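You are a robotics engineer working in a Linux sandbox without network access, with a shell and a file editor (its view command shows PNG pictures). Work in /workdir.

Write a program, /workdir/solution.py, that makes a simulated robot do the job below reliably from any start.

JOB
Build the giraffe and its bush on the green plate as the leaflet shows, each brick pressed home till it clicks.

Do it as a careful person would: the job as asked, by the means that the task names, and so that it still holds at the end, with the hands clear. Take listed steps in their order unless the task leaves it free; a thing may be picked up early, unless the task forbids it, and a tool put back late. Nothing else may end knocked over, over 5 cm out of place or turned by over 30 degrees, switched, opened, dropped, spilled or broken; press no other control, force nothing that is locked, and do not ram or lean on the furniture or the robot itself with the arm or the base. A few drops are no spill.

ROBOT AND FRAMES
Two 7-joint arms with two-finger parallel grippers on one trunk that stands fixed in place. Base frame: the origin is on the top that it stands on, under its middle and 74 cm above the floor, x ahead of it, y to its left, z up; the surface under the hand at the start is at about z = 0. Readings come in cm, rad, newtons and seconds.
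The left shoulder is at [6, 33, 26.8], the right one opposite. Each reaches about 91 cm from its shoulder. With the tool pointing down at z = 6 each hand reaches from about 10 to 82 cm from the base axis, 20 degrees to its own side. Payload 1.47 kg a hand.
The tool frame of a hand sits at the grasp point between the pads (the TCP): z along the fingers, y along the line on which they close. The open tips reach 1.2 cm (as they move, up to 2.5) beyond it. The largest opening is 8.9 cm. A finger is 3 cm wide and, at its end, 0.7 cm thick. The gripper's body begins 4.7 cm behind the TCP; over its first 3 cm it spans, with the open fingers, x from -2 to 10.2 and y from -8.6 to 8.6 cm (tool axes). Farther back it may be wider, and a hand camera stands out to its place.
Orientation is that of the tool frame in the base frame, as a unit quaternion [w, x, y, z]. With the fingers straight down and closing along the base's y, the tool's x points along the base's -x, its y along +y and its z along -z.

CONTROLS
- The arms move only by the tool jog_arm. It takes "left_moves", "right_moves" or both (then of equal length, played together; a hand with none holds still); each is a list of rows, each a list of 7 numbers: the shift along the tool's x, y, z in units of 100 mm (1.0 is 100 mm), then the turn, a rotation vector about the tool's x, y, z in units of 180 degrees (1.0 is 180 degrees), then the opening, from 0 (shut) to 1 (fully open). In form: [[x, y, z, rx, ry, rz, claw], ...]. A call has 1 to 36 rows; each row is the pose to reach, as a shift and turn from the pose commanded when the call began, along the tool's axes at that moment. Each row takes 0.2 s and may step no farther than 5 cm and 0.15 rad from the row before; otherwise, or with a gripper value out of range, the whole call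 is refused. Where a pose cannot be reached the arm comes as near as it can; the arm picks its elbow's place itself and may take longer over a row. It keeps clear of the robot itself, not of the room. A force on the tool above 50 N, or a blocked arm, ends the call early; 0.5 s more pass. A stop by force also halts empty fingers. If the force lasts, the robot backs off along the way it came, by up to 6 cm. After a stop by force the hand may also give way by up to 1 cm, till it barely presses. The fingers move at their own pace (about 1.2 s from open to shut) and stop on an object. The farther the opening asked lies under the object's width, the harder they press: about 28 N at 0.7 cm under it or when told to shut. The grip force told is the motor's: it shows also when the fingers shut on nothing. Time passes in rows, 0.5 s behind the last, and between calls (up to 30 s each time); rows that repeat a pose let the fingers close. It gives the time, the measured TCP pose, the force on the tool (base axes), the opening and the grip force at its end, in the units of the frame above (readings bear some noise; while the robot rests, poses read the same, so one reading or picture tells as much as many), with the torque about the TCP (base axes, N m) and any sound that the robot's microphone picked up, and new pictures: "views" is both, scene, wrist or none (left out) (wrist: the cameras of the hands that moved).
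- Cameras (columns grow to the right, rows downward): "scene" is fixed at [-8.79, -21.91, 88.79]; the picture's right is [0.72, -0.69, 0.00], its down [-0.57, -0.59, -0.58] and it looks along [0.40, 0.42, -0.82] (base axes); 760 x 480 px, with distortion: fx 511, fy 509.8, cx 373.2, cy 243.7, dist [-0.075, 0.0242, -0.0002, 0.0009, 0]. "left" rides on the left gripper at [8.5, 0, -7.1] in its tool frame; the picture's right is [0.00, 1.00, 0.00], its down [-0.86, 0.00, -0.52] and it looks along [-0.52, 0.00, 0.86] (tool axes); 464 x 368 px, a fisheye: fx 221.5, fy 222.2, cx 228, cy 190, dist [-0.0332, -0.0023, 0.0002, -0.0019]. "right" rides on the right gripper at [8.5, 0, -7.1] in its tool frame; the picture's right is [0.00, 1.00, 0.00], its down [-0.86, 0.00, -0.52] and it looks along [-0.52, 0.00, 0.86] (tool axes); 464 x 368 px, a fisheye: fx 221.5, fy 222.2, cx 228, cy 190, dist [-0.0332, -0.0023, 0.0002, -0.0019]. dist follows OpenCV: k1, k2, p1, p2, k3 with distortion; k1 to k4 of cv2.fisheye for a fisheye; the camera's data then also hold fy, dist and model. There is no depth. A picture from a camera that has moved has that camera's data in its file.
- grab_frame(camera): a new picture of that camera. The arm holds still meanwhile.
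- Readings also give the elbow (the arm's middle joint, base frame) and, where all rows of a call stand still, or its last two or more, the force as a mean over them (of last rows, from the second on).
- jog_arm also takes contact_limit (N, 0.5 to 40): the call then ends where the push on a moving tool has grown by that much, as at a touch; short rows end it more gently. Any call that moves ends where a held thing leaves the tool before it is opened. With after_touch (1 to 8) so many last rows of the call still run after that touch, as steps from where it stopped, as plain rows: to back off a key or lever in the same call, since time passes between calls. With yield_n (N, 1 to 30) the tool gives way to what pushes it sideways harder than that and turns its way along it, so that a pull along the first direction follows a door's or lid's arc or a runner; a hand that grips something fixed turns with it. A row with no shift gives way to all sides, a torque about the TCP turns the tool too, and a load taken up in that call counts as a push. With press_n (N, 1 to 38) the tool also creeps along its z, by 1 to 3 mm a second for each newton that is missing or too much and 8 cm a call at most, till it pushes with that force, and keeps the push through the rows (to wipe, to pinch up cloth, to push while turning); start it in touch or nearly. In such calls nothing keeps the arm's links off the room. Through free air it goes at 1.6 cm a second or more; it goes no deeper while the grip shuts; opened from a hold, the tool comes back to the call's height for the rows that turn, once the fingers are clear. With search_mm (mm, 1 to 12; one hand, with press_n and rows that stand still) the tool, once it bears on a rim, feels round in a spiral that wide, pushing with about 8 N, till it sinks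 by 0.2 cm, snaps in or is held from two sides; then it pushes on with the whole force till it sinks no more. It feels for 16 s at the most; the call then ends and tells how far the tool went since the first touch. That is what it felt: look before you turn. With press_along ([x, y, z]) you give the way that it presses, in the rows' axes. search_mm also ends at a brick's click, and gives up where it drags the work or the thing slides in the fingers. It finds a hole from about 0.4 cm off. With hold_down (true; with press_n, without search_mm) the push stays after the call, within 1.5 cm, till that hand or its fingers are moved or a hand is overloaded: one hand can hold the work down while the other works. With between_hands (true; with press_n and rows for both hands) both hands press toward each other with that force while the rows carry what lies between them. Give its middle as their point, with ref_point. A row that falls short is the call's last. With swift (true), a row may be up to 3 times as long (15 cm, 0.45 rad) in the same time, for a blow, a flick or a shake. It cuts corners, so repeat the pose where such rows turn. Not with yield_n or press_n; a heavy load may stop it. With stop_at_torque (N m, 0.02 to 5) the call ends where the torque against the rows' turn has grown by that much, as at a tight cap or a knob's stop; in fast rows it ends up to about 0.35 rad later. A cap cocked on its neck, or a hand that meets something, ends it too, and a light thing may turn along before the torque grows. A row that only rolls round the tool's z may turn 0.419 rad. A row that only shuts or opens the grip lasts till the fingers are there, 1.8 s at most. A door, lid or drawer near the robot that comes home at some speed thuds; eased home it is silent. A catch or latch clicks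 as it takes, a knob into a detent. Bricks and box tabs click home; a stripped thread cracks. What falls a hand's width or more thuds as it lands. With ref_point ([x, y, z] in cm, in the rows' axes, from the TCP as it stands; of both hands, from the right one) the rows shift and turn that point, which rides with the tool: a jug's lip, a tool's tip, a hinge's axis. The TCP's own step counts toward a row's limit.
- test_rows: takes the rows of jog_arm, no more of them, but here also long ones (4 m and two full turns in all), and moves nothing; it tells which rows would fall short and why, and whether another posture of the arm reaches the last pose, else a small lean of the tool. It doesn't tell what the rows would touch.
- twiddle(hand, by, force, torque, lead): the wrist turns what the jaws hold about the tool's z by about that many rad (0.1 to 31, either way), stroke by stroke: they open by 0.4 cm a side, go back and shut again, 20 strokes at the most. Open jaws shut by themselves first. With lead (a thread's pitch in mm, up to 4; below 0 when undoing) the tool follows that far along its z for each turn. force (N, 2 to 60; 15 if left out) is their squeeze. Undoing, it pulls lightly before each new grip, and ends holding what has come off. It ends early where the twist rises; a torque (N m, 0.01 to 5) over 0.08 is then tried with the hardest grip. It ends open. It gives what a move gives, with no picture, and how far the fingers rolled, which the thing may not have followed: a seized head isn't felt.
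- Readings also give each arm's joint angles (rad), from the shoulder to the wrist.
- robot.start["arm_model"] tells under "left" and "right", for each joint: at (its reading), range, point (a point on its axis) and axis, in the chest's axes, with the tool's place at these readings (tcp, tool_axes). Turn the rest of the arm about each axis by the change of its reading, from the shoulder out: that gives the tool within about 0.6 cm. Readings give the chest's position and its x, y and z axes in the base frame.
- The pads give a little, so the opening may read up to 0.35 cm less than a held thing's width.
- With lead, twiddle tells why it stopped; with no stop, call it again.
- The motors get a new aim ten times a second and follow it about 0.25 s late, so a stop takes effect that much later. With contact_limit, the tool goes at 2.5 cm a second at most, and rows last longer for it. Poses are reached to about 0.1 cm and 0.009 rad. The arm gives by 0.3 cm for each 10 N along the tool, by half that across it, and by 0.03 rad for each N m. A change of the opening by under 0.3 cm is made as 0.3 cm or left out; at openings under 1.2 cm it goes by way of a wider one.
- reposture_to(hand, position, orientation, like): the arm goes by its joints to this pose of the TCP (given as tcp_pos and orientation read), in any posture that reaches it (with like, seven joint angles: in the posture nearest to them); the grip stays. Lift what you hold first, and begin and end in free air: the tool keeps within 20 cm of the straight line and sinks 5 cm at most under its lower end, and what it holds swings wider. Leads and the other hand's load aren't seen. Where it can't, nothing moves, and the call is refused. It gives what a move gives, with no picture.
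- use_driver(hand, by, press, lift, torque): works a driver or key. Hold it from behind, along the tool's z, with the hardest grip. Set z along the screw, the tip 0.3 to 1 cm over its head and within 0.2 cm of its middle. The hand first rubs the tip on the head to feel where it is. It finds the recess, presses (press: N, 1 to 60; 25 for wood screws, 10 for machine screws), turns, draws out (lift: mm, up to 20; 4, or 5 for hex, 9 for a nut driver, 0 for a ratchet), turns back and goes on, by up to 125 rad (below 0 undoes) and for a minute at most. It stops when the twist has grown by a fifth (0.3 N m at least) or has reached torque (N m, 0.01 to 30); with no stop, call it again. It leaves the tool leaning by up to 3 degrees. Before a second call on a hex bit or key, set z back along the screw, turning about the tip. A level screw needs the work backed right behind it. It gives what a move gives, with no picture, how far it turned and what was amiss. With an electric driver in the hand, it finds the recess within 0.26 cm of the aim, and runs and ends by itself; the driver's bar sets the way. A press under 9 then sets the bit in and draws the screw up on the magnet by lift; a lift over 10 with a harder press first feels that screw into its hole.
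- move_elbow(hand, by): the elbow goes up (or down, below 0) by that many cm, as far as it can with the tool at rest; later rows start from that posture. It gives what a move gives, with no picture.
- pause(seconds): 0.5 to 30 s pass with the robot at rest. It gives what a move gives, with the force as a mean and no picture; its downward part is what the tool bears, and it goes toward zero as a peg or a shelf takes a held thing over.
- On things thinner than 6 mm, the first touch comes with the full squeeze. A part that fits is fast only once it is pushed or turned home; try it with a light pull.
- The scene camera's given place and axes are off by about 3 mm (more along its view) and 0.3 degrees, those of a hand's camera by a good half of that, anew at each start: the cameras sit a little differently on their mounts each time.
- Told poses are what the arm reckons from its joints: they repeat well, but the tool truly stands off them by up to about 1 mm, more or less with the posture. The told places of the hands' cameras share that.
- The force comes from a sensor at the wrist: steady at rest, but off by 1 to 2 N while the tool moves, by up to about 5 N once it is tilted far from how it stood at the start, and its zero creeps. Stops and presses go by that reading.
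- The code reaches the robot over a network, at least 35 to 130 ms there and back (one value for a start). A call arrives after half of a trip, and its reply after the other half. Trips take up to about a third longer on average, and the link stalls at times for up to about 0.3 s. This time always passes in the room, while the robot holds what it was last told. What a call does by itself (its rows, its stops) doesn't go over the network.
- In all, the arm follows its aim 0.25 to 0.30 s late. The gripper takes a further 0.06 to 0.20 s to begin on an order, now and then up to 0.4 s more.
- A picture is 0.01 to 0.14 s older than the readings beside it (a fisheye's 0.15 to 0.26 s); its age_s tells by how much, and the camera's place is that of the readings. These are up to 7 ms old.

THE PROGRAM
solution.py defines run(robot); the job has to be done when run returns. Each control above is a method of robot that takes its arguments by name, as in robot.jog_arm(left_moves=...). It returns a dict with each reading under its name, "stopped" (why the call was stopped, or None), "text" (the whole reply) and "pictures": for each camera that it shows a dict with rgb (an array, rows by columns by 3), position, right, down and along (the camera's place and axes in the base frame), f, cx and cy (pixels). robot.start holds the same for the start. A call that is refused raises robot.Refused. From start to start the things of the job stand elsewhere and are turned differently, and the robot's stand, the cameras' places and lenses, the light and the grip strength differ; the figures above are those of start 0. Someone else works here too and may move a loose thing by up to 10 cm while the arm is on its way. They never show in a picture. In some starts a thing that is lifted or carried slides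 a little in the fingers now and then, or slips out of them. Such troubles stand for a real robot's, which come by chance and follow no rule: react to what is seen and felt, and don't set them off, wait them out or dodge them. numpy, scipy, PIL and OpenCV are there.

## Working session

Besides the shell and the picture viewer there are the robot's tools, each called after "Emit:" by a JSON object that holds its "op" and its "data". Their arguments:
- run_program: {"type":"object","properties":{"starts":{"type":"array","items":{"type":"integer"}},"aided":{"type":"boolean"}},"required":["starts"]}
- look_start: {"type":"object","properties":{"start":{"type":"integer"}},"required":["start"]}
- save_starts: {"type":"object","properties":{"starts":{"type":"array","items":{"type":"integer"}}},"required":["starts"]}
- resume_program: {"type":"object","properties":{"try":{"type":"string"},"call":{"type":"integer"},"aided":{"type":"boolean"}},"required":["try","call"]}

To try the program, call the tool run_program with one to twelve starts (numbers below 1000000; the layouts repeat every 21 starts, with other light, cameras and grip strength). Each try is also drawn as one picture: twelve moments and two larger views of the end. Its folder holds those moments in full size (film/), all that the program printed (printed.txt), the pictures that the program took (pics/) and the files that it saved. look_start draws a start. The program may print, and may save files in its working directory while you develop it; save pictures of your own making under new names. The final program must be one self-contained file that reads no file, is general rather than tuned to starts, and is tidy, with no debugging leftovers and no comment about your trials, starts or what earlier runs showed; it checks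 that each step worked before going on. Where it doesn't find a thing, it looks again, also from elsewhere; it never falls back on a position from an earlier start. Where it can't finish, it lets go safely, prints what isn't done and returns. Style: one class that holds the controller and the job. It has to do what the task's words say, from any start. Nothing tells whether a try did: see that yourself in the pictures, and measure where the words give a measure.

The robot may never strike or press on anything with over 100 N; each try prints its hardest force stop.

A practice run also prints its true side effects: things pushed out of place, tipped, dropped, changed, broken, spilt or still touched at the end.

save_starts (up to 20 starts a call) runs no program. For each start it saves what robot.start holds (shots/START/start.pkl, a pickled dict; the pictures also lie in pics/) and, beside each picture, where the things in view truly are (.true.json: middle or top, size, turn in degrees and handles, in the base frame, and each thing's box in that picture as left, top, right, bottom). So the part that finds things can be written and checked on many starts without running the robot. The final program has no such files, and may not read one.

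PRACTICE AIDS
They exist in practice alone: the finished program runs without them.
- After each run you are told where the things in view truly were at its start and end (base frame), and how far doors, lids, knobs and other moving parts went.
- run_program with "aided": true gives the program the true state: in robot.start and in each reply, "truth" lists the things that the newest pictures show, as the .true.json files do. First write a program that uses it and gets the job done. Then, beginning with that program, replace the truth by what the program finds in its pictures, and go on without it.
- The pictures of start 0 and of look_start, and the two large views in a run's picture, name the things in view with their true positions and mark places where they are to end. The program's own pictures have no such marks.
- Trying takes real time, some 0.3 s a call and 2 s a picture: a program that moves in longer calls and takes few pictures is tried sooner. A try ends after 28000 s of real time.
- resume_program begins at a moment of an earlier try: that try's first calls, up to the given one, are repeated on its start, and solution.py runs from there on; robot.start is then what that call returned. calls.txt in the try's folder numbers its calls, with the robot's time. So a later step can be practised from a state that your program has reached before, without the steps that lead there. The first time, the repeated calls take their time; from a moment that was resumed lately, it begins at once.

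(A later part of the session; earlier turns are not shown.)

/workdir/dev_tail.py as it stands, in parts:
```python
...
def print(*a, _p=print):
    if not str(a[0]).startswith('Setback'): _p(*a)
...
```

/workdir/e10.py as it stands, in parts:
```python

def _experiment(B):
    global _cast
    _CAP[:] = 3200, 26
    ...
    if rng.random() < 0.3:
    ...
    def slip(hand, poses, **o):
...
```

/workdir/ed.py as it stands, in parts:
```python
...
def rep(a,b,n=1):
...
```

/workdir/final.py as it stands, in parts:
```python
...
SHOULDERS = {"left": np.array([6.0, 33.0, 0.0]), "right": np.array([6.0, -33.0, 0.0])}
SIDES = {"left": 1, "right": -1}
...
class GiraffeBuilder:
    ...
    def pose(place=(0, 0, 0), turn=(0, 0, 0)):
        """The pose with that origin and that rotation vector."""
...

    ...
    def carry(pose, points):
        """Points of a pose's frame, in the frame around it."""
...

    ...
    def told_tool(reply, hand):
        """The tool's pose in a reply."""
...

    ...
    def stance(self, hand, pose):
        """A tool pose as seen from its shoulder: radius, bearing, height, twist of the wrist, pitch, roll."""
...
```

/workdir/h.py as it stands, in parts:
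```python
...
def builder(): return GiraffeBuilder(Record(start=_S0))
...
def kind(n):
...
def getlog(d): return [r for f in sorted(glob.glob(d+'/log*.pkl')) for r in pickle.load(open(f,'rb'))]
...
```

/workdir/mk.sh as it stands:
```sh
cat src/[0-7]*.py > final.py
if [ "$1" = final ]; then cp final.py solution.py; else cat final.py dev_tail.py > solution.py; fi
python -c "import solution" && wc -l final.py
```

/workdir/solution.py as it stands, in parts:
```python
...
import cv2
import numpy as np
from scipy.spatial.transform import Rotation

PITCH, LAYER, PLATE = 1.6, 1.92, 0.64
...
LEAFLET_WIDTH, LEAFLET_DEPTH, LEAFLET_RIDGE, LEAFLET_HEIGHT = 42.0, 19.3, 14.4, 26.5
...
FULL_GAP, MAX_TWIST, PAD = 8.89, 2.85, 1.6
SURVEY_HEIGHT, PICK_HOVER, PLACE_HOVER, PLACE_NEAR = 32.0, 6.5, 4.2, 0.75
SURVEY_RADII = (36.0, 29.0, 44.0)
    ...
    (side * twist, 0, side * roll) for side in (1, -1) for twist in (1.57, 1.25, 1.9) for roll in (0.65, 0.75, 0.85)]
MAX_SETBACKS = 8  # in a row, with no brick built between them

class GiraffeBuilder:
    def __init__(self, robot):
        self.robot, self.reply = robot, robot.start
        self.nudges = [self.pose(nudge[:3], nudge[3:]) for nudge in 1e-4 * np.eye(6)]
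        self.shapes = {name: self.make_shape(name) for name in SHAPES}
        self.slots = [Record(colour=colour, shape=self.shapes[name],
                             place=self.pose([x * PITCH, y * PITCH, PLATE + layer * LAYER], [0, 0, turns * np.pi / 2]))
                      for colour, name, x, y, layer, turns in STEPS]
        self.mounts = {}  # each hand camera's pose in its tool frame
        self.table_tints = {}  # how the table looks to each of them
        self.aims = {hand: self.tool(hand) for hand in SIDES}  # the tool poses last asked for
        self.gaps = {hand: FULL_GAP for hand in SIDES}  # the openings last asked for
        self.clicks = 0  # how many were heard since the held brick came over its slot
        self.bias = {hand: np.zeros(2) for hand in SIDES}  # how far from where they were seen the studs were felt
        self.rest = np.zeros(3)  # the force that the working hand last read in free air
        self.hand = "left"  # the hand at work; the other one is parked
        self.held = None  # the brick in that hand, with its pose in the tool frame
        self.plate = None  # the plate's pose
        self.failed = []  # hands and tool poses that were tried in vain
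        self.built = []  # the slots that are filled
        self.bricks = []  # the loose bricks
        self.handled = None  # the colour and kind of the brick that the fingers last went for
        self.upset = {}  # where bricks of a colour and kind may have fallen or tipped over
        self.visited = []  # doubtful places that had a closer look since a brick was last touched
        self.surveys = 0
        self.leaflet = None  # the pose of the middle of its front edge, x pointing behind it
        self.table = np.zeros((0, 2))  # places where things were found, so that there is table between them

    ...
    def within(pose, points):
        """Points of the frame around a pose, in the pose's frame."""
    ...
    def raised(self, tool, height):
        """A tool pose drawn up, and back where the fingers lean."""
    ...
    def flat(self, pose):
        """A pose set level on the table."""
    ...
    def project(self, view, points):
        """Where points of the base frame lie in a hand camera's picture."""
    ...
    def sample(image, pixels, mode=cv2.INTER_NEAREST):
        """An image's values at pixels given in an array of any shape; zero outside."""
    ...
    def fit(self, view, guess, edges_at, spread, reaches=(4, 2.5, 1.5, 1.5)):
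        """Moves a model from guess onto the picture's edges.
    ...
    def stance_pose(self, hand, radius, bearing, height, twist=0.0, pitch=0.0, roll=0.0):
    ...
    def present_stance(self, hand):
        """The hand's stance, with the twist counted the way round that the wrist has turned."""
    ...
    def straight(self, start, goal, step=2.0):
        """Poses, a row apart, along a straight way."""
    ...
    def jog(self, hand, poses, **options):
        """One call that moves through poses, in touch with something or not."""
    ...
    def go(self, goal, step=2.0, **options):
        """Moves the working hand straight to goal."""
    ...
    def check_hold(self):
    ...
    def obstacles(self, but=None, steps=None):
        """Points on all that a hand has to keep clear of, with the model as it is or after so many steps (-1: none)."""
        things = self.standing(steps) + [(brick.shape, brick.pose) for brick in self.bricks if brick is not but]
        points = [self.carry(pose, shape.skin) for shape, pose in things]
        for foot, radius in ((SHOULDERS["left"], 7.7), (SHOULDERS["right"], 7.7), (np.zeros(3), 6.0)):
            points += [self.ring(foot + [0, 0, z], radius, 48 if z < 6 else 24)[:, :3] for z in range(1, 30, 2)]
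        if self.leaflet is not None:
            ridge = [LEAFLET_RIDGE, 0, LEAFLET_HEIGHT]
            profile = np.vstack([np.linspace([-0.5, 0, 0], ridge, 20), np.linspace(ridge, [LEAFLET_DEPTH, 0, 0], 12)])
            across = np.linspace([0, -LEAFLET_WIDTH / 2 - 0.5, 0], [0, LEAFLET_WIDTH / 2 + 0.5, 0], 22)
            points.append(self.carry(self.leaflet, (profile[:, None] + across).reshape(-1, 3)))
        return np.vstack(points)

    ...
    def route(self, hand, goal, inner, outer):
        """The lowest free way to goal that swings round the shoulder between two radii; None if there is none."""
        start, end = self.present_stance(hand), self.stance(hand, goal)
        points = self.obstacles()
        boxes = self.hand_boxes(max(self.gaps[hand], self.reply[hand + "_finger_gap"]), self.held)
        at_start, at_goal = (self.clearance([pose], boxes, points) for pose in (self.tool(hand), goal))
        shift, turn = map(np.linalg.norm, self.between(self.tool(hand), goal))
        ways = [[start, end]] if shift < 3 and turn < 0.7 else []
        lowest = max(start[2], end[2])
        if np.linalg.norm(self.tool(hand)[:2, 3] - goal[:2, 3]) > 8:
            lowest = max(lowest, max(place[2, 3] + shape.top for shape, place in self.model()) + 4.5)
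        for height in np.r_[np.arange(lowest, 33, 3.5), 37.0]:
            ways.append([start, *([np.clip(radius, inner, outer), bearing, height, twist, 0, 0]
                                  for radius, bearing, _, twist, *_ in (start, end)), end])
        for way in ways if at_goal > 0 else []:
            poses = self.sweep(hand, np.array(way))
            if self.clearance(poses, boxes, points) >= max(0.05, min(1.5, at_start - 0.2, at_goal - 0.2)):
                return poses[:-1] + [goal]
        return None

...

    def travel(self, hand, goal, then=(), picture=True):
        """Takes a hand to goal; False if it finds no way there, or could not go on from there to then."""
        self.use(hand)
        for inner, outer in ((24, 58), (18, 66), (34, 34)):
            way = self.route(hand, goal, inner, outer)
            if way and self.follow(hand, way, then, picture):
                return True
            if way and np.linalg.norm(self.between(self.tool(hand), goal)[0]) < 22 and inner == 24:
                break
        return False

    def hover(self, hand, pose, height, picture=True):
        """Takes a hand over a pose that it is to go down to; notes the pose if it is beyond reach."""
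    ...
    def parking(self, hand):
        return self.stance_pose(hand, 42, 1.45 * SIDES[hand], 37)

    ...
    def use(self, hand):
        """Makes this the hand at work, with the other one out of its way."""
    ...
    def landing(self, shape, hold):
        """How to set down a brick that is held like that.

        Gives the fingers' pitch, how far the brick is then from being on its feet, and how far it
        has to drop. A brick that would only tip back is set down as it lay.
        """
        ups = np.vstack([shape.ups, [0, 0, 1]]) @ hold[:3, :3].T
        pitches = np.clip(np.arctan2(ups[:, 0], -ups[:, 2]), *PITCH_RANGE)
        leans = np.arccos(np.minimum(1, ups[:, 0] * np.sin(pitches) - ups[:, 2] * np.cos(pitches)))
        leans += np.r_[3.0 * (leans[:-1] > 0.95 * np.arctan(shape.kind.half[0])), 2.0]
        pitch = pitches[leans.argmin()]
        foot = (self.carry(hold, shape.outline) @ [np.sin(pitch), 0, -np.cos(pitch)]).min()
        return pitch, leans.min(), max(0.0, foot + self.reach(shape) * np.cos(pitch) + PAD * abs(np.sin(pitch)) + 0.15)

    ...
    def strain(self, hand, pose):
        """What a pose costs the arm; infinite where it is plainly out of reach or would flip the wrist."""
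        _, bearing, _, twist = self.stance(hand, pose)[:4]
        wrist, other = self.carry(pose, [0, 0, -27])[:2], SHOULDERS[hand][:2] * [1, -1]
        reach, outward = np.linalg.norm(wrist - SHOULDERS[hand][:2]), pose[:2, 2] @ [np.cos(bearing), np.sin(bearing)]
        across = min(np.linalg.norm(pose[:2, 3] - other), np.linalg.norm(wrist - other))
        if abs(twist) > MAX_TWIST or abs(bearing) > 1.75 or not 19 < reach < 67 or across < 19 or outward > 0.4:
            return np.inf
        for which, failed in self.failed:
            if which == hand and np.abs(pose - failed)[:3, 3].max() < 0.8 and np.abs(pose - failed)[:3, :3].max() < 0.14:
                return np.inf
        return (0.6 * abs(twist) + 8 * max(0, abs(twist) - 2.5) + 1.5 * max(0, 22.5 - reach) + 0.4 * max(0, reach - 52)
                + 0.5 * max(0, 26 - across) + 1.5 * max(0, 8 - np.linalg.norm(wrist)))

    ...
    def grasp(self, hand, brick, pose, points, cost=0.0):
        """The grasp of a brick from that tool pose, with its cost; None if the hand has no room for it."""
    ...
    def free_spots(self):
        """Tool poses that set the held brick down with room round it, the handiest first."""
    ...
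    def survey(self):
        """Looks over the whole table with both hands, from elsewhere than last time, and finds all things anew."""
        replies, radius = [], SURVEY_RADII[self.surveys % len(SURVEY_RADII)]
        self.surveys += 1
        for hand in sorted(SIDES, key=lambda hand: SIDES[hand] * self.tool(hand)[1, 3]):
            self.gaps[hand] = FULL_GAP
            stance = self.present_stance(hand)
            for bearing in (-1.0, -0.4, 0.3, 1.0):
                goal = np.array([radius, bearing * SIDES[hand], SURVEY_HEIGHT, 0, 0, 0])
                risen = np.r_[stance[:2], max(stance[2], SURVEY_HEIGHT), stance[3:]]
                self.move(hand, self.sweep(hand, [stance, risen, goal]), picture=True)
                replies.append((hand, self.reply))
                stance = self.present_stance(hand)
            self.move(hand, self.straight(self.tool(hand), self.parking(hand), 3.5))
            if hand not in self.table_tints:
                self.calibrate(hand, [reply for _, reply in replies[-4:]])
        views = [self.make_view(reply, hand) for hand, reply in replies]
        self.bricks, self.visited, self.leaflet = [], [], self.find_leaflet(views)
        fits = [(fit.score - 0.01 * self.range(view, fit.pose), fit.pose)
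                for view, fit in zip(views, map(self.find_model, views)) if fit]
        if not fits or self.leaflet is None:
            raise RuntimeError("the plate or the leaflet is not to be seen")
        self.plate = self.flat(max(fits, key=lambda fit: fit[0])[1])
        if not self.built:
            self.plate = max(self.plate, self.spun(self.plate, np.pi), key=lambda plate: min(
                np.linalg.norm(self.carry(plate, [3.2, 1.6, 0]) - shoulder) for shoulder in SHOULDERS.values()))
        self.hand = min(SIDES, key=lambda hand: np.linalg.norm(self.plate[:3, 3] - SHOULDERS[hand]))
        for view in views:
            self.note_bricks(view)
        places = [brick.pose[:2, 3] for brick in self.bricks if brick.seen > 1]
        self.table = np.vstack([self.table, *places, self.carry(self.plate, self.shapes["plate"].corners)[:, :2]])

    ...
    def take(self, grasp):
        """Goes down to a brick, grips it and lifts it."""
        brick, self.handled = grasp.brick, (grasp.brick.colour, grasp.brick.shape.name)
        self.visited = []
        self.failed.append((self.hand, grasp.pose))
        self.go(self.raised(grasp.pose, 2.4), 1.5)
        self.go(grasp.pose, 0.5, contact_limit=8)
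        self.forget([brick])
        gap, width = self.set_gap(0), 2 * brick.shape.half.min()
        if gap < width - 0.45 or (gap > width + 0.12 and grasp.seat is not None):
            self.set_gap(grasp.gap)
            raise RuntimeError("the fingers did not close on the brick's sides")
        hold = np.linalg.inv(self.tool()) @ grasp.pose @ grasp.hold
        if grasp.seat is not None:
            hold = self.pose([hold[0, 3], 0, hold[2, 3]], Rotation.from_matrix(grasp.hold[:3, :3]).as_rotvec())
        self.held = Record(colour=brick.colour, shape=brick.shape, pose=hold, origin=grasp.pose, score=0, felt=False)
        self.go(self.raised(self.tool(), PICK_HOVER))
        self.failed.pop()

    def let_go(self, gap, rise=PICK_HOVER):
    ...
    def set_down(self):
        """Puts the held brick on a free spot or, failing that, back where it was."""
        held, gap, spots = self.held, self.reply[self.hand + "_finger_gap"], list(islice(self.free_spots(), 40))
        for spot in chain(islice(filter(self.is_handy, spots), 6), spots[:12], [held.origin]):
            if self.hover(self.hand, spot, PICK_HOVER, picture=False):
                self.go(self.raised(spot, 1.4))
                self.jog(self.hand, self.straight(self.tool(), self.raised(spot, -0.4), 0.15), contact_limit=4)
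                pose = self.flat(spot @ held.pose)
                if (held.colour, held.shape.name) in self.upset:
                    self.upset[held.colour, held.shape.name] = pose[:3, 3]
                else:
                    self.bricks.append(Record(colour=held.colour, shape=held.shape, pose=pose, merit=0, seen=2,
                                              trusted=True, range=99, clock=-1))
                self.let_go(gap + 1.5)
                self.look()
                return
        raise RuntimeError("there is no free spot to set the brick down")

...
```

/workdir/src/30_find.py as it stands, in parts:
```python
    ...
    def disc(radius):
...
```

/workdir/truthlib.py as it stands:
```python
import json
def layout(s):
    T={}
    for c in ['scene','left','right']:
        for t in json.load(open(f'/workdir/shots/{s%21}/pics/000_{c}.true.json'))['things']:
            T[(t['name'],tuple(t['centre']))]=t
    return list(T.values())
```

```bash
cd /workdir; cat > /tmp/a.py <<'E'
import sys; sys.path.insert(0,'/workdir')
import os; os.chdir('/workdir')
from h import *
B=builder()
L=getlog('runs/027_start220')
first=next(r['n'] for r in L if abs(r['left_joint angles'][2])>1.2)
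for r in L:
    if first-22<=r['n']<=first+14:
        s=B.stance('left',B.told_tool(r,'left')); print(r['n'],r['call'],'r%.0f b%.0f z%.0f psi%.0f p%.0f'%(s[0],np.degrees(s[1]),s[2],np.degrees(s[3]),np.degrees(s[4])),r['left_joint angles'],r['left_elbow'])
for d in sorted(glob.glob('runs/02[37]_*')):
    L=getlog(d); J=np.array([r[h+'_joint angles'] for r in L for h in SIDES])
    print(d,'max|q3| %.2f  max|q5| %.2f min q6 %.2f max q6 %.2f max|q7| %.2f'%(abs(J[:,2]).max(),abs(J[:,4]).max(),J[:,5].min(),J[:,5].max(),abs(J[:,6]).max()), 'elbow calls',sum(r['call']=='move_elbow' for r in L), 'after elbow max|q3| %.2f'%max([0]+[abs(r[r['state']['hand']+'_joint angles'][2]) for r in L if r['call']=='move_elbow']))
E
python /tmp/a.py
```

```text
Traceback (most recent call last):
  File "/tmp/a.py", line 6, in <module>
    first=next(r['n'] for r in L if abs(r['left_joint angles'][2])>1.2)
  File "/tmp/a.py", line 6, in <genexpr>
    first=next(r['n'] for r in L if abs(r['left_joint angles'][2])>1.2)
                                        ~^^^^^^^^^^^^^^^^^^^^^
KeyError: 'left_joint angles'
```

```bash
cd /workdir; sed -i "s/L=getlog('runs\/027_start220')/L=[r for r in getlog('runs\/027_start220') if 'left_joint angles' in r]/; s/L=getlog(d); J/L=[r for r in getlog(d) if 'left_joint angles' in r]; J/" /tmp/a.py; python /tmp/a.py
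```

```text
195 move_elbow r42 b83 z37 psi-0 p0 [-0.424, -0.316, -0.853, 1.831, -0.236, 1.524, 0.208] [-0.9, 34.21, 55.71]
197 jog_arm r42 b83 z37 psi-0 p0 [-0.424, -0.316, -0.853, 1.831, -0.236, 1.524, 0.208] [-0.9, 34.21, 55.71]
198 move_elbow r42 b83 z37 psi-0 p0 [-0.628, -0.26, -0.702, 1.834, -0.166, 1.508, 0.145] [1.09, 33.59, 56.2]
200 jog_arm r23 b49 z31 psi-0 p-0 [-0.506, -0.883, -0.218, 2.487, -0.166, 1.532, 0.209] [-11.5, 24.61, 49.41]
202 jog_arm r22 b49 z12 psi-0 p-0 [-0.578, -0.843, -0.326, 3.011, -0.291, 0.972, 0.218] [-10.5, 24.31, 50.0]
203 move_elbow r22 b49 z12 psi-0 p-0 [-0.703, -0.822, -0.176, 3.016, -0.157, 0.951, 0.115] [-8.29, 22.1, 50.5]
205 jog_arm r28 b-7 z12 psi0 p0 [0.007, -0.497, 0.131, 2.841, 0.082, 0.794, -0.058] [-3.41, 32.4, 55.01]
207 jog_arm r31 b-44 z12 psi-0 p-0 [0.415, -0.401, 0.38, 2.749, 0.206, 0.782, -0.161] [-1.1, 33.99, 55.7]
208 move_elbow r31 b-44 z12 psi-0 p-0 [0.414, -0.401, 0.379, 2.749, 0.206, 0.782, -0.161] [-1.1, 33.99, 55.7]
210 jog_arm r28 b-43 z10 psi-15 p20 [0.67, -0.681, 0.136, 3.138, 0.454, 0.374, -0.62] [-5.7, 41.4, 52.8]
211 jog_arm r29 b-44 z6 psi-14 p20 [0.932, -0.34, -0.056, 3.1, 0.613, 0.049, -0.744] [3.38, 37.09, 56.2]
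212 jog_arm r30 b-44 z4 psi-14 p20 [1.607, -0.201, -0.726, 3.06, 0.653, -0.14, -0.805] [9.61, 34.87, 56.28]
213 jog_arm r30 b-44 z4 psi-14 p20 [1.642, -0.209, -0.768, 3.067, 0.635, -0.155, -0.799] [9.8, 35.09, 56.19]
214 jog_arm r28 b-43 z10 psi-15 p20 [2.108, -0.733, -1.026, 2.805, 1.993, -0.712, -2.152] [18.9, 45.78, 50.4]
215 move_elbow r28 b-43 z10 psi-15 p20 [1.527, -0.328, -0.712, 2.663, 2.775, -0.401, -3.035] [9.21, 38.78, 55.8]
217 jog_arm r28 b-43 z10 psi-15 p0 [2.676, -0.251, -1.77, 2.374, 2.77, -0.749, -2.976] [15.69, 32.09, 54.91]
218 move_elbow r28 b-43 z10 psi-15 p0 [2.672, -0.25, -1.766, 2.375, 2.772, -0.747, -2.976] [15.69, 32.09, 54.91]
220 jog_arm r27 b-36 z10 psi74 p0 [2.417, -0.312, -1.602, 2.419, 2.679, -0.764, -1.314] [16.3, 35.1, 54.6]
221 move_elbow r27 b-36 z10 psi74 p0 [2.459, -0.218, -1.7, 2.403, 2.813, -0.733, -1.471] [14.7, 33.38, 55.29]
223 jog_arm r27 b-35 z10 psi81 p-27 [2.244, -0.812, -1.665, 2.309, 2.686, -0.899, -1.456] [23.49, 46.59, 46.59]
224 jog_arm r27 b-35 z10 psi81 p-27 [2.244, -0.81, -1.667, 2.309, 2.686, -0.897, -1.456] [23.49, 46.59, 46.59]
225 jog_arm r27 b-35 z10 psi81 p-27 [2.244, -0.81, -1.667, 2.309, 2.686, -0.897, -1.456] [23.49, 46.59, 46.59]
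226 jog_arm r28 b-29 z17 psi75 p-27 [2.121, -0.799, -1.518, 2.199, 2.759, -1.096, -1.506] [21.3, 47.99, 47.38]
228 move_elbow r28 b-29 z17 psi75 p-27 [2.136, -0.59, -1.669, 2.18, 2.976, -1.047, -1.766] [19.39, 44.3, 50.89]
230 jog_arm r31 b-35 z17 psi40 p-0 [2.424, -0.529, -1.47, 2.225, 2.534, -1.066, -1.765] [20.21, 38.5, 52.39]
231 move_elbow r31 b-35 z17 psi40 p-0 [2.428, -0.269, -1.637, 2.19, 2.815, -0.96, -2.077] [15.6, 34.32, 54.99]
runs/023_start111 max|q3| 0.94  max|q5| 0.76 min q6 0.38 max q6 1.64 max|q7| 2.52 elbow calls 28 after elbow max|q3| 0.62
runs/023_start116 max|q3| 1.03  max|q5| 0.49 min q6 0.39 max q6 1.59 max|q7| 2.67 elbow calls 27 after elbow max|q3| 0.86
runs/023_start117 max|q3| 0.80  max|q5| 0.61 min q6 0.39 max q6 1.60 max|q7| 1.60 elbow calls 33 after elbow max|q3| 0.56
runs/023_start118 max|q3| 0.81  max|q5| 0.99 min q6 0.19 max q6 1.55 max|q7| 2.72 elbow calls 34 after elbow max|q3| 0.65
runs/023_start119 max|q3| 0.86  max|q5| 1.19 min q6 0.31 max q6 1.59 max|q7| 2.68 elbow calls 36 after elbow max|q3| 0.83
runs/023_start120 max|q3| 0.91  max|q5| 0.68 min q6 0.39 max q6 1.63 max|q7| 2.56 elbow calls 28 after elbow max|q3| 0.73
runs/023_start121 max|q3| 0.94  max|q5| 0.50 min q6 0.19 max q6 1.54 max|q7| 2.20 elbow calls 34 after elbow max|q3| 0.70
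runs/023_start122 max|q3| 1.50  max|q5| 1.80 min q6 0.39 max q6 1.62 max|q7| 2.54 elbow calls 30 after elbow max|q3| 0.98
runs/023_start123 max|q3| 0.90  max|q5| 0.87 min q6 0.39 max q6 1.60 max|q7| 2.56 elbow calls 33 after elbow max|q3| 0.50
runs/023_start124 max|q3| 1.04  max|q5| 0.46 min q6 0.39 max q6 1.66 max|q7| 2.73 elbow calls 29 after elbow max|q3| 0.59
runs/023_start125 max|q3| 0.93  max|q5| 1.45 min q6 0.39 max q6 1.60 max|q7| 2.44 elbow calls 40 after elbow max|q3| 0.93
runs/027_start203 max|q3| 0.92  max|q5| 1.33 min q6 0.05 max q6 1.58 max|q7| 3.06 elbow calls 70 after elbow max|q3| 0.66
runs/027_start208 max|q3| 0.99  max|q5| 1.15 min q6 0.39 max q6 1.67 max|q7| 3.06 elbow calls 91 after elbow max|q3| 0.85
runs/027_start21 max|q3| 0.94  max|q5| 1.01 min q6 0.39 max q6 1.82 max|q7| 3.07 elbow calls 62 after elbow max|q3| 0.84
runs/027_start213 max|q3| 0.87  max|q5| 0.83 min q6 0.37 max q6 1.53 max|q7| 3.02 elbow calls 183 after elbow max|q3| 0.74
runs/027_start218 max|q3| 1.27  max|q5| 1.26 min q6 -0.13 max q6 1.61 max|q7| 3.06 elbow calls 57 after elbow max|q3| 0.79
runs/027_start220 max|q3| 2.56  max|q5| 3.05 min q6 -1.66 max q6 1.78 max|q7| 3.07 elbow calls 136 after elbow max|q3| 2.56
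runs/027_start227 max|q3| 1.06  max|q5| 0.81 min q6 0.11 max q6 1.95 max|q7| 3.07 elbow calls 66 after elbow max|q3| 0.87
runs/027_start254 max|q3| 1.03  max|q5| 1.18 min q6 -0.16 max q6 1.72 max|q7| 2.95 elbow calls 110 after elbow max|q3| 0.89
```

```bash
cd /workdir; cat > /tmp/a.py <<'E'
import sys; sys.path.insert(0,'/workdir')
import os; os.chdir('/workdir')
from h import *
B=builder(); X=[]
for d in sorted(glob.glob('runs/02[0-9]_*')):
    for r in getlog(d):
        if 'left_joint angles' not in r: continue
        h=r['state']['hand']; J=r[h+'_joint angles']; pose=B.told_tool(r,h)
        if abs(J[4])>2 or pose[2,3]>8: continue
        _,bearing,_,twist=B.stance(h,pose)[:4]
        wrist=B.carry(pose,[0,0,-27])[:2]; reach=np.linalg.norm(wrist-SHOULDERS[h][:2]); outward=pose[:2,2]@[np.cos(bearing),np.sin(bearing)]
        X.append((reach,outward,J[5],J[3],pose[2,2],J[4]))
X=np.array(X); print(len(X))
for lo,hi in ((19,21),(21,23),(23,26),(26,30),(30,35),(35,42),(42,60)):
    row=[]
    for a,b in ((-1,-.3),(-.3,-.05),(-.05,.05),(.05,.2),(.2,.3),(.3,.45)):
        m=(X[:,0]>=lo)&(X[:,0]<hi)&(X[:,1]>=a)&(X[:,1]<b); row.append('%5.2f(%4d)'%(X[m,2].min(),m.sum()) if m.any() else '     -     ')
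    print(lo,hi,*row)
E
python /tmp/a.py
```

```text
5589
19 21      -       0.72(  21)  0.46(  65)      -       0.19(  18)  0.05(   3)
21 23  0.90(  39)  0.66(  75)  0.41( 273)  0.36(   3)  0.11(   3) -0.15(   4)
23 26  0.91(  36)  0.62( 110)  0.38( 946)  0.31(   6)  0.61(   3) -0.16(  10)
26 30  0.90(  20)  0.52(  26)  0.37(1181)      -           -           -     
30 35  0.88(  25)  0.47( 148)  0.39( 765)  0.39(   7)      -           -     
35 42  0.85( 109)  0.56(  96)  0.42( 397)  0.66(   5)      -       0.05(   3)
42 60  0.97(  62)  0.58( 438)  0.51( 668)      -           -           -     
```

```bash
cd /workdir; cp -r src src_v6; cat > /tmp/p.py <<'E'
import sys; sys.path.insert(0,'/workdir')
from ed import *
rep('''import numpy as np
from scipy.spatial''','''import numpy as np
from scipy import ndimage
from scipy.spatial''')
rep('''        self.table = np.zeros((0, 2))''','''        self.furniture = np.zeros((0, 3))  # points on what rises beside the table
        self.table = np.zeros((0, 2))''')
rep('MAX_SETBACKS = 8','MAX_SETBACKS = 12')
open('/workdir/src/30_find.py','a').write('''
    def find_furniture(self, views):
        """Points on large pale things other than the leaflet: places that are pale in each view that shows them."""
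        grid = np.moveaxis(np.mgrid[14:80:2.0, -80:90:2.0, 1:25:2.0], 0, -1)
        seen, pale = np.zeros((2, *grid.shape[:3]))
        for view in views:
            pixels = self.project(view, grid)
            shown = self.sample(view.clear, pixels) * (np.linalg.norm(grid - view.eye[:3, 3], axis=3) < 70)
            seen += shown
            pale += shown * self.sample(cv2.morphologyEx(view.colours["pale"], cv2.MORPH_CLOSE, self.disc(4)), pixels)
        solid = (seen > 1) & (pale == seen) & (np.abs(self.within(self.leaflet, grid)[..., 1]) > LEAFLET_WIDTH / 2 + 3)
        bodies = ndimage.label(solid)[0]
        return grid[solid & (np.bincount(bodies.ravel())[bodies] > 100) & ~ndimage.binary_erosion(solid)]
''')
rep('''        self.plate = self.flat(max(fits, key=lambda fit: fit[0])[1])
''','''        self.plate, self.furniture = self.flat(max(fits, key=lambda fit: fit[0])[1]), self.find_furniture(views)
''')
rep('''        points = [self.carry(pose, shape.skin) for shape, pose in things]
''','''        points = [self.furniture] + [self.carry(pose, shape.skin) for shape, pose in things]
''')
rep('''+ 0.5 * max(0, 26 - across) + 1.5 * max(0, 8 - np.linalg.norm(wrist)))''','''+ 0.5 * max(0, 26 - across) + 1.5 * max(0, 8 - np.linalg.norm(wrist)) + 70 * max(0, outward - 0.26))''')
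rep('''np.r_[3.0 * (leans[:-1] > 0.95 * np.arctan(shape.kind.half[0])), 2.0]''','''np.r_[6.0 * (leans[:-1] > 0.95 * np.arctan(shape.kind.half[0])), 4.0]''')
rep('''    def travel(self, hand, goal, then=(), picture=True):
        """Takes a hand to goal; False if it finds no way there, or could not go on from there to then."""
        self.use(hand)
''','''    def unwind(self, hand):
        """Where the wrist has flipped over, rises and goes back to the usual posture."""
        joints, tool = self.reply[hand + "_joint angles"], self.tool(hand)
        if joints[5] < 0 and abs(joints[4]) > np.pi / 2:
            self.jog(hand, self.straight(tool, self.pose([0, 0, PARK_HEIGHT - tool[2, 3]]) @ tool, 3.0))
            bearing = np.clip(self.stance(hand, tool)[1], -1.45, 1.45)
            goal = self.stance_pose(hand, 32, bearing, PARK_HEIGHT)
            self.reply = self.robot.reposture_to(
                hand=hand, position=goal[:3, 3].tolist(), like=[-SIDES[hand] * float(bearing), 0, 0, 2, 0, 1.2, 0],
                orientation=np.roll(Rotation.from_matrix(goal[:3, :3]).as_quat(), 1).tolist())
            self.aims[hand] = self.tool(hand)
            self.check_hold()

    def travel(self, hand, goal, then=(), picture=True):
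        """Takes a hand to goal; False if it finds no way there, or could not go on from there to then."""
        self.use(hand)
        self.unwind(hand)
''')
rep('SURVEY_HEIGHT, PICK_HOVER, PLACE_HOVER, PLACE_NEAR = 32.0,','PARK_HEIGHT, SURVEY_HEIGHT, PICK_HOVER, PLACE_HOVER, PLACE_NEAR = 37.0, 32.0,')
rep('np.r_[np.arange(lowest, 33, 3.5), 37.0]','np.r_[np.arange(lowest, 33, 3.5), PARK_HEIGHT]')
rep('1.45 * SIDES[hand], 37)','1.45 * SIDES[hand], PARK_HEIGHT)')
rep('''            self.gaps[hand] = FULL_GAP
            stance = self.present_stance(hand)
''','''            self.gaps[hand] = FULL_GAP
            self.unwind(hand)
            stance = self.present_stance(hand)
''')
rep('''origin=grasp.pose, score=0, felt=False)
        self.go(self.raised(self.tool(), PICK_HOVER))
        self.failed.pop()
''','''origin=grasp.pose, score=0, felt=False,
                           wandered=False)
        self.go(self.raised(self.tool(), PICK_HOVER))
        if brick.shape is brick.shape.kind:
            self.failed.pop()
''')
rep('''        """Puts the held brick on a free spot or, failing that, back where it was."""
        held, gap, spots = self.held, self.reply[self.hand + "_finger_gap"], list(islice(self.free_spots(), 40))
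        for spot in chain(islice(filter(self.is_handy, spots), 6), spots[:12], [held.origin]):
            if self.hover(self.hand, spot, PICK_HOVER, picture=False):
''','''        """Puts the held brick on a free spot or, where that fails or has failed before, back where it was."""
        held, gap, spots = self.held, self.reply[self.hand + "_finger_gap"], list(islice(self.free_spots(), 40))
        back, held.wandered = [held.origin] * held.wandered, True
        for spot in chain(back, islice(filter(self.is_handy, spots), 6), spots[:12], [held.origin]):
            if self.hover(self.hand, spot, PICK_HOVER, picture=False):
                if spot is held.origin:
                    self.failed.append((self.hand, spot))
''')
E
python /tmp/p.py; sh mk.sh
cat > e11.py <<'E'

def _experiment(B):
    B.hand = 'left'; print(B.reply['left_joint angles'], B.tool()[:3,3])
    B.unwind('left'); print(B.reply['text'][:900])
E
cat e11.py >> solution.py; sed -n 325,336p runs/027_start220/calls.txt | cut -c1-150
```

```text
1778 final.py
325 459.5 s jog_arm
326 460.8 s jog_arm
327 463.9 s jog_arm
328 465.4 s jog_arm
329 467.5 s jog_arm
330 469.6 s jog_arm
331 471.5 s jog_arm
332 473.2 s jog_arm
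333 474.6 s jog_arm
334 476.1 s move_elbow
335 476.2 s test_rows
336 479.7 s jog_arm
```

Emit:
{"op": "resume_program", "data": {"try": "027_start220", "call": 329, "aided": true}}

```text
start 220: the program ran to its end; ended at 474 s after 2 calls; force stops 2, the hardest at 50 N; side effects: none; picture: runs/028_start220/film.png
truly, at the start (base frame, cm): green base plate middle [20.6, -17.7, 0.5], turned -73.0 degrees; brown two-by-two brick middle [8.4, 6.3, 1.2], turned -54.0 degrees; brown two-by-two brick middle [24.8, 5.5, 1.2], turned 61.0 degrees; light green round brick middle [23.9, -5.9, 1.2], turned -177.0 degrees; yellow two-by-two brick middle [36.0, -6.9, 1.2], turned -73.0 degrees; yellow two-by-two brick middle [33.2, 2.4, 1.2], turned 178.0 degrees; yellow two-by-six brick middle [22.1, -52.9, 1.2], turned -33.0 degrees; yellow two-by-two sloped brick middle [31.2, 8.2, 1.2], turned 42.0 degrees; orange two-by-two brick middle [38.9, 8.2, 1.2], turned -4.0 degrees; yellow two-by-two brick middle [15.1, 9.5, 1.2], turned -77.0 degrees; yellow two-by-two sloped brick middle [9.9, -1.4, 1.2], turned -165.0 degrees; orange two-by-two brick middle [24.2, -0.2, 1.2], turned -92.0 degrees; yellow two-by-two brick middle [13.5, 15.7, 1.2], turned -92.0 degrees; orange two-by-two brick middle [15.8, 1.2, 1.2], turned -42.0 degrees; yellow two-by-three brick middle [15.3, -37.4, 1.2], turned -53.0 degrees; yellow two-by-three sloped brick middle [25.0, -37.3, 1.2], turned -6.0 degrees
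truly, at the end (base frame, cm): 
[2.166, -0.855, -1.73, 2.135, 2.604, -0.632, -0.798] [42.74 16.45 10.16]
clock: 474.2
left_tcp_pos: [35.16, 19.84, 37.01]
left_orientation: [0.0, 0.978, -0.21, -0.001]
left_force: [-0.2, -0.2, 0.4]
left_wrist_torque: [0.04, -0.04, -0.01]
left_finger_gap: 8.88
left_gripper_force: 0.2
left_joint angles: [0.429, -0.52, -0.003, 2.117, -0.002, 1.546, 0.003]
left_elbow: [-3.09, 37.2, 54.8]
right_tcp_pos: [11.15, -74.71, 37.04]
right_orientation: [0.001, 0.75, -0.661, 0.001]
right_force: [0.4, 0.0, -0.3]
right_wrist_torque: [0.01, 0.08, -0.01]
right_finger_gap: 8.88
right_gripper_force: 0.1
right_joint angles: [-0.604, -0.264, -0.719, 1.831, -0.173, 1.51, 0.15]
right_elbow: [0.91, -33.7, 56.1]
chest position: [0.01, -0.02, 26.81]
chest axes: [[1.0, 0.0, 0.0], [0.0, 1.0, 0.0], [0.0, 0.0, 1.0]]
stops so far: 2, the hardest at 50 N
END built 0 calls 2 t 474.2 cpu 1 setbacks 0
```

```bash
cd /workdir; sh mk.sh; cat e10.py >> solution.py
```

```text
1778 final.py
```

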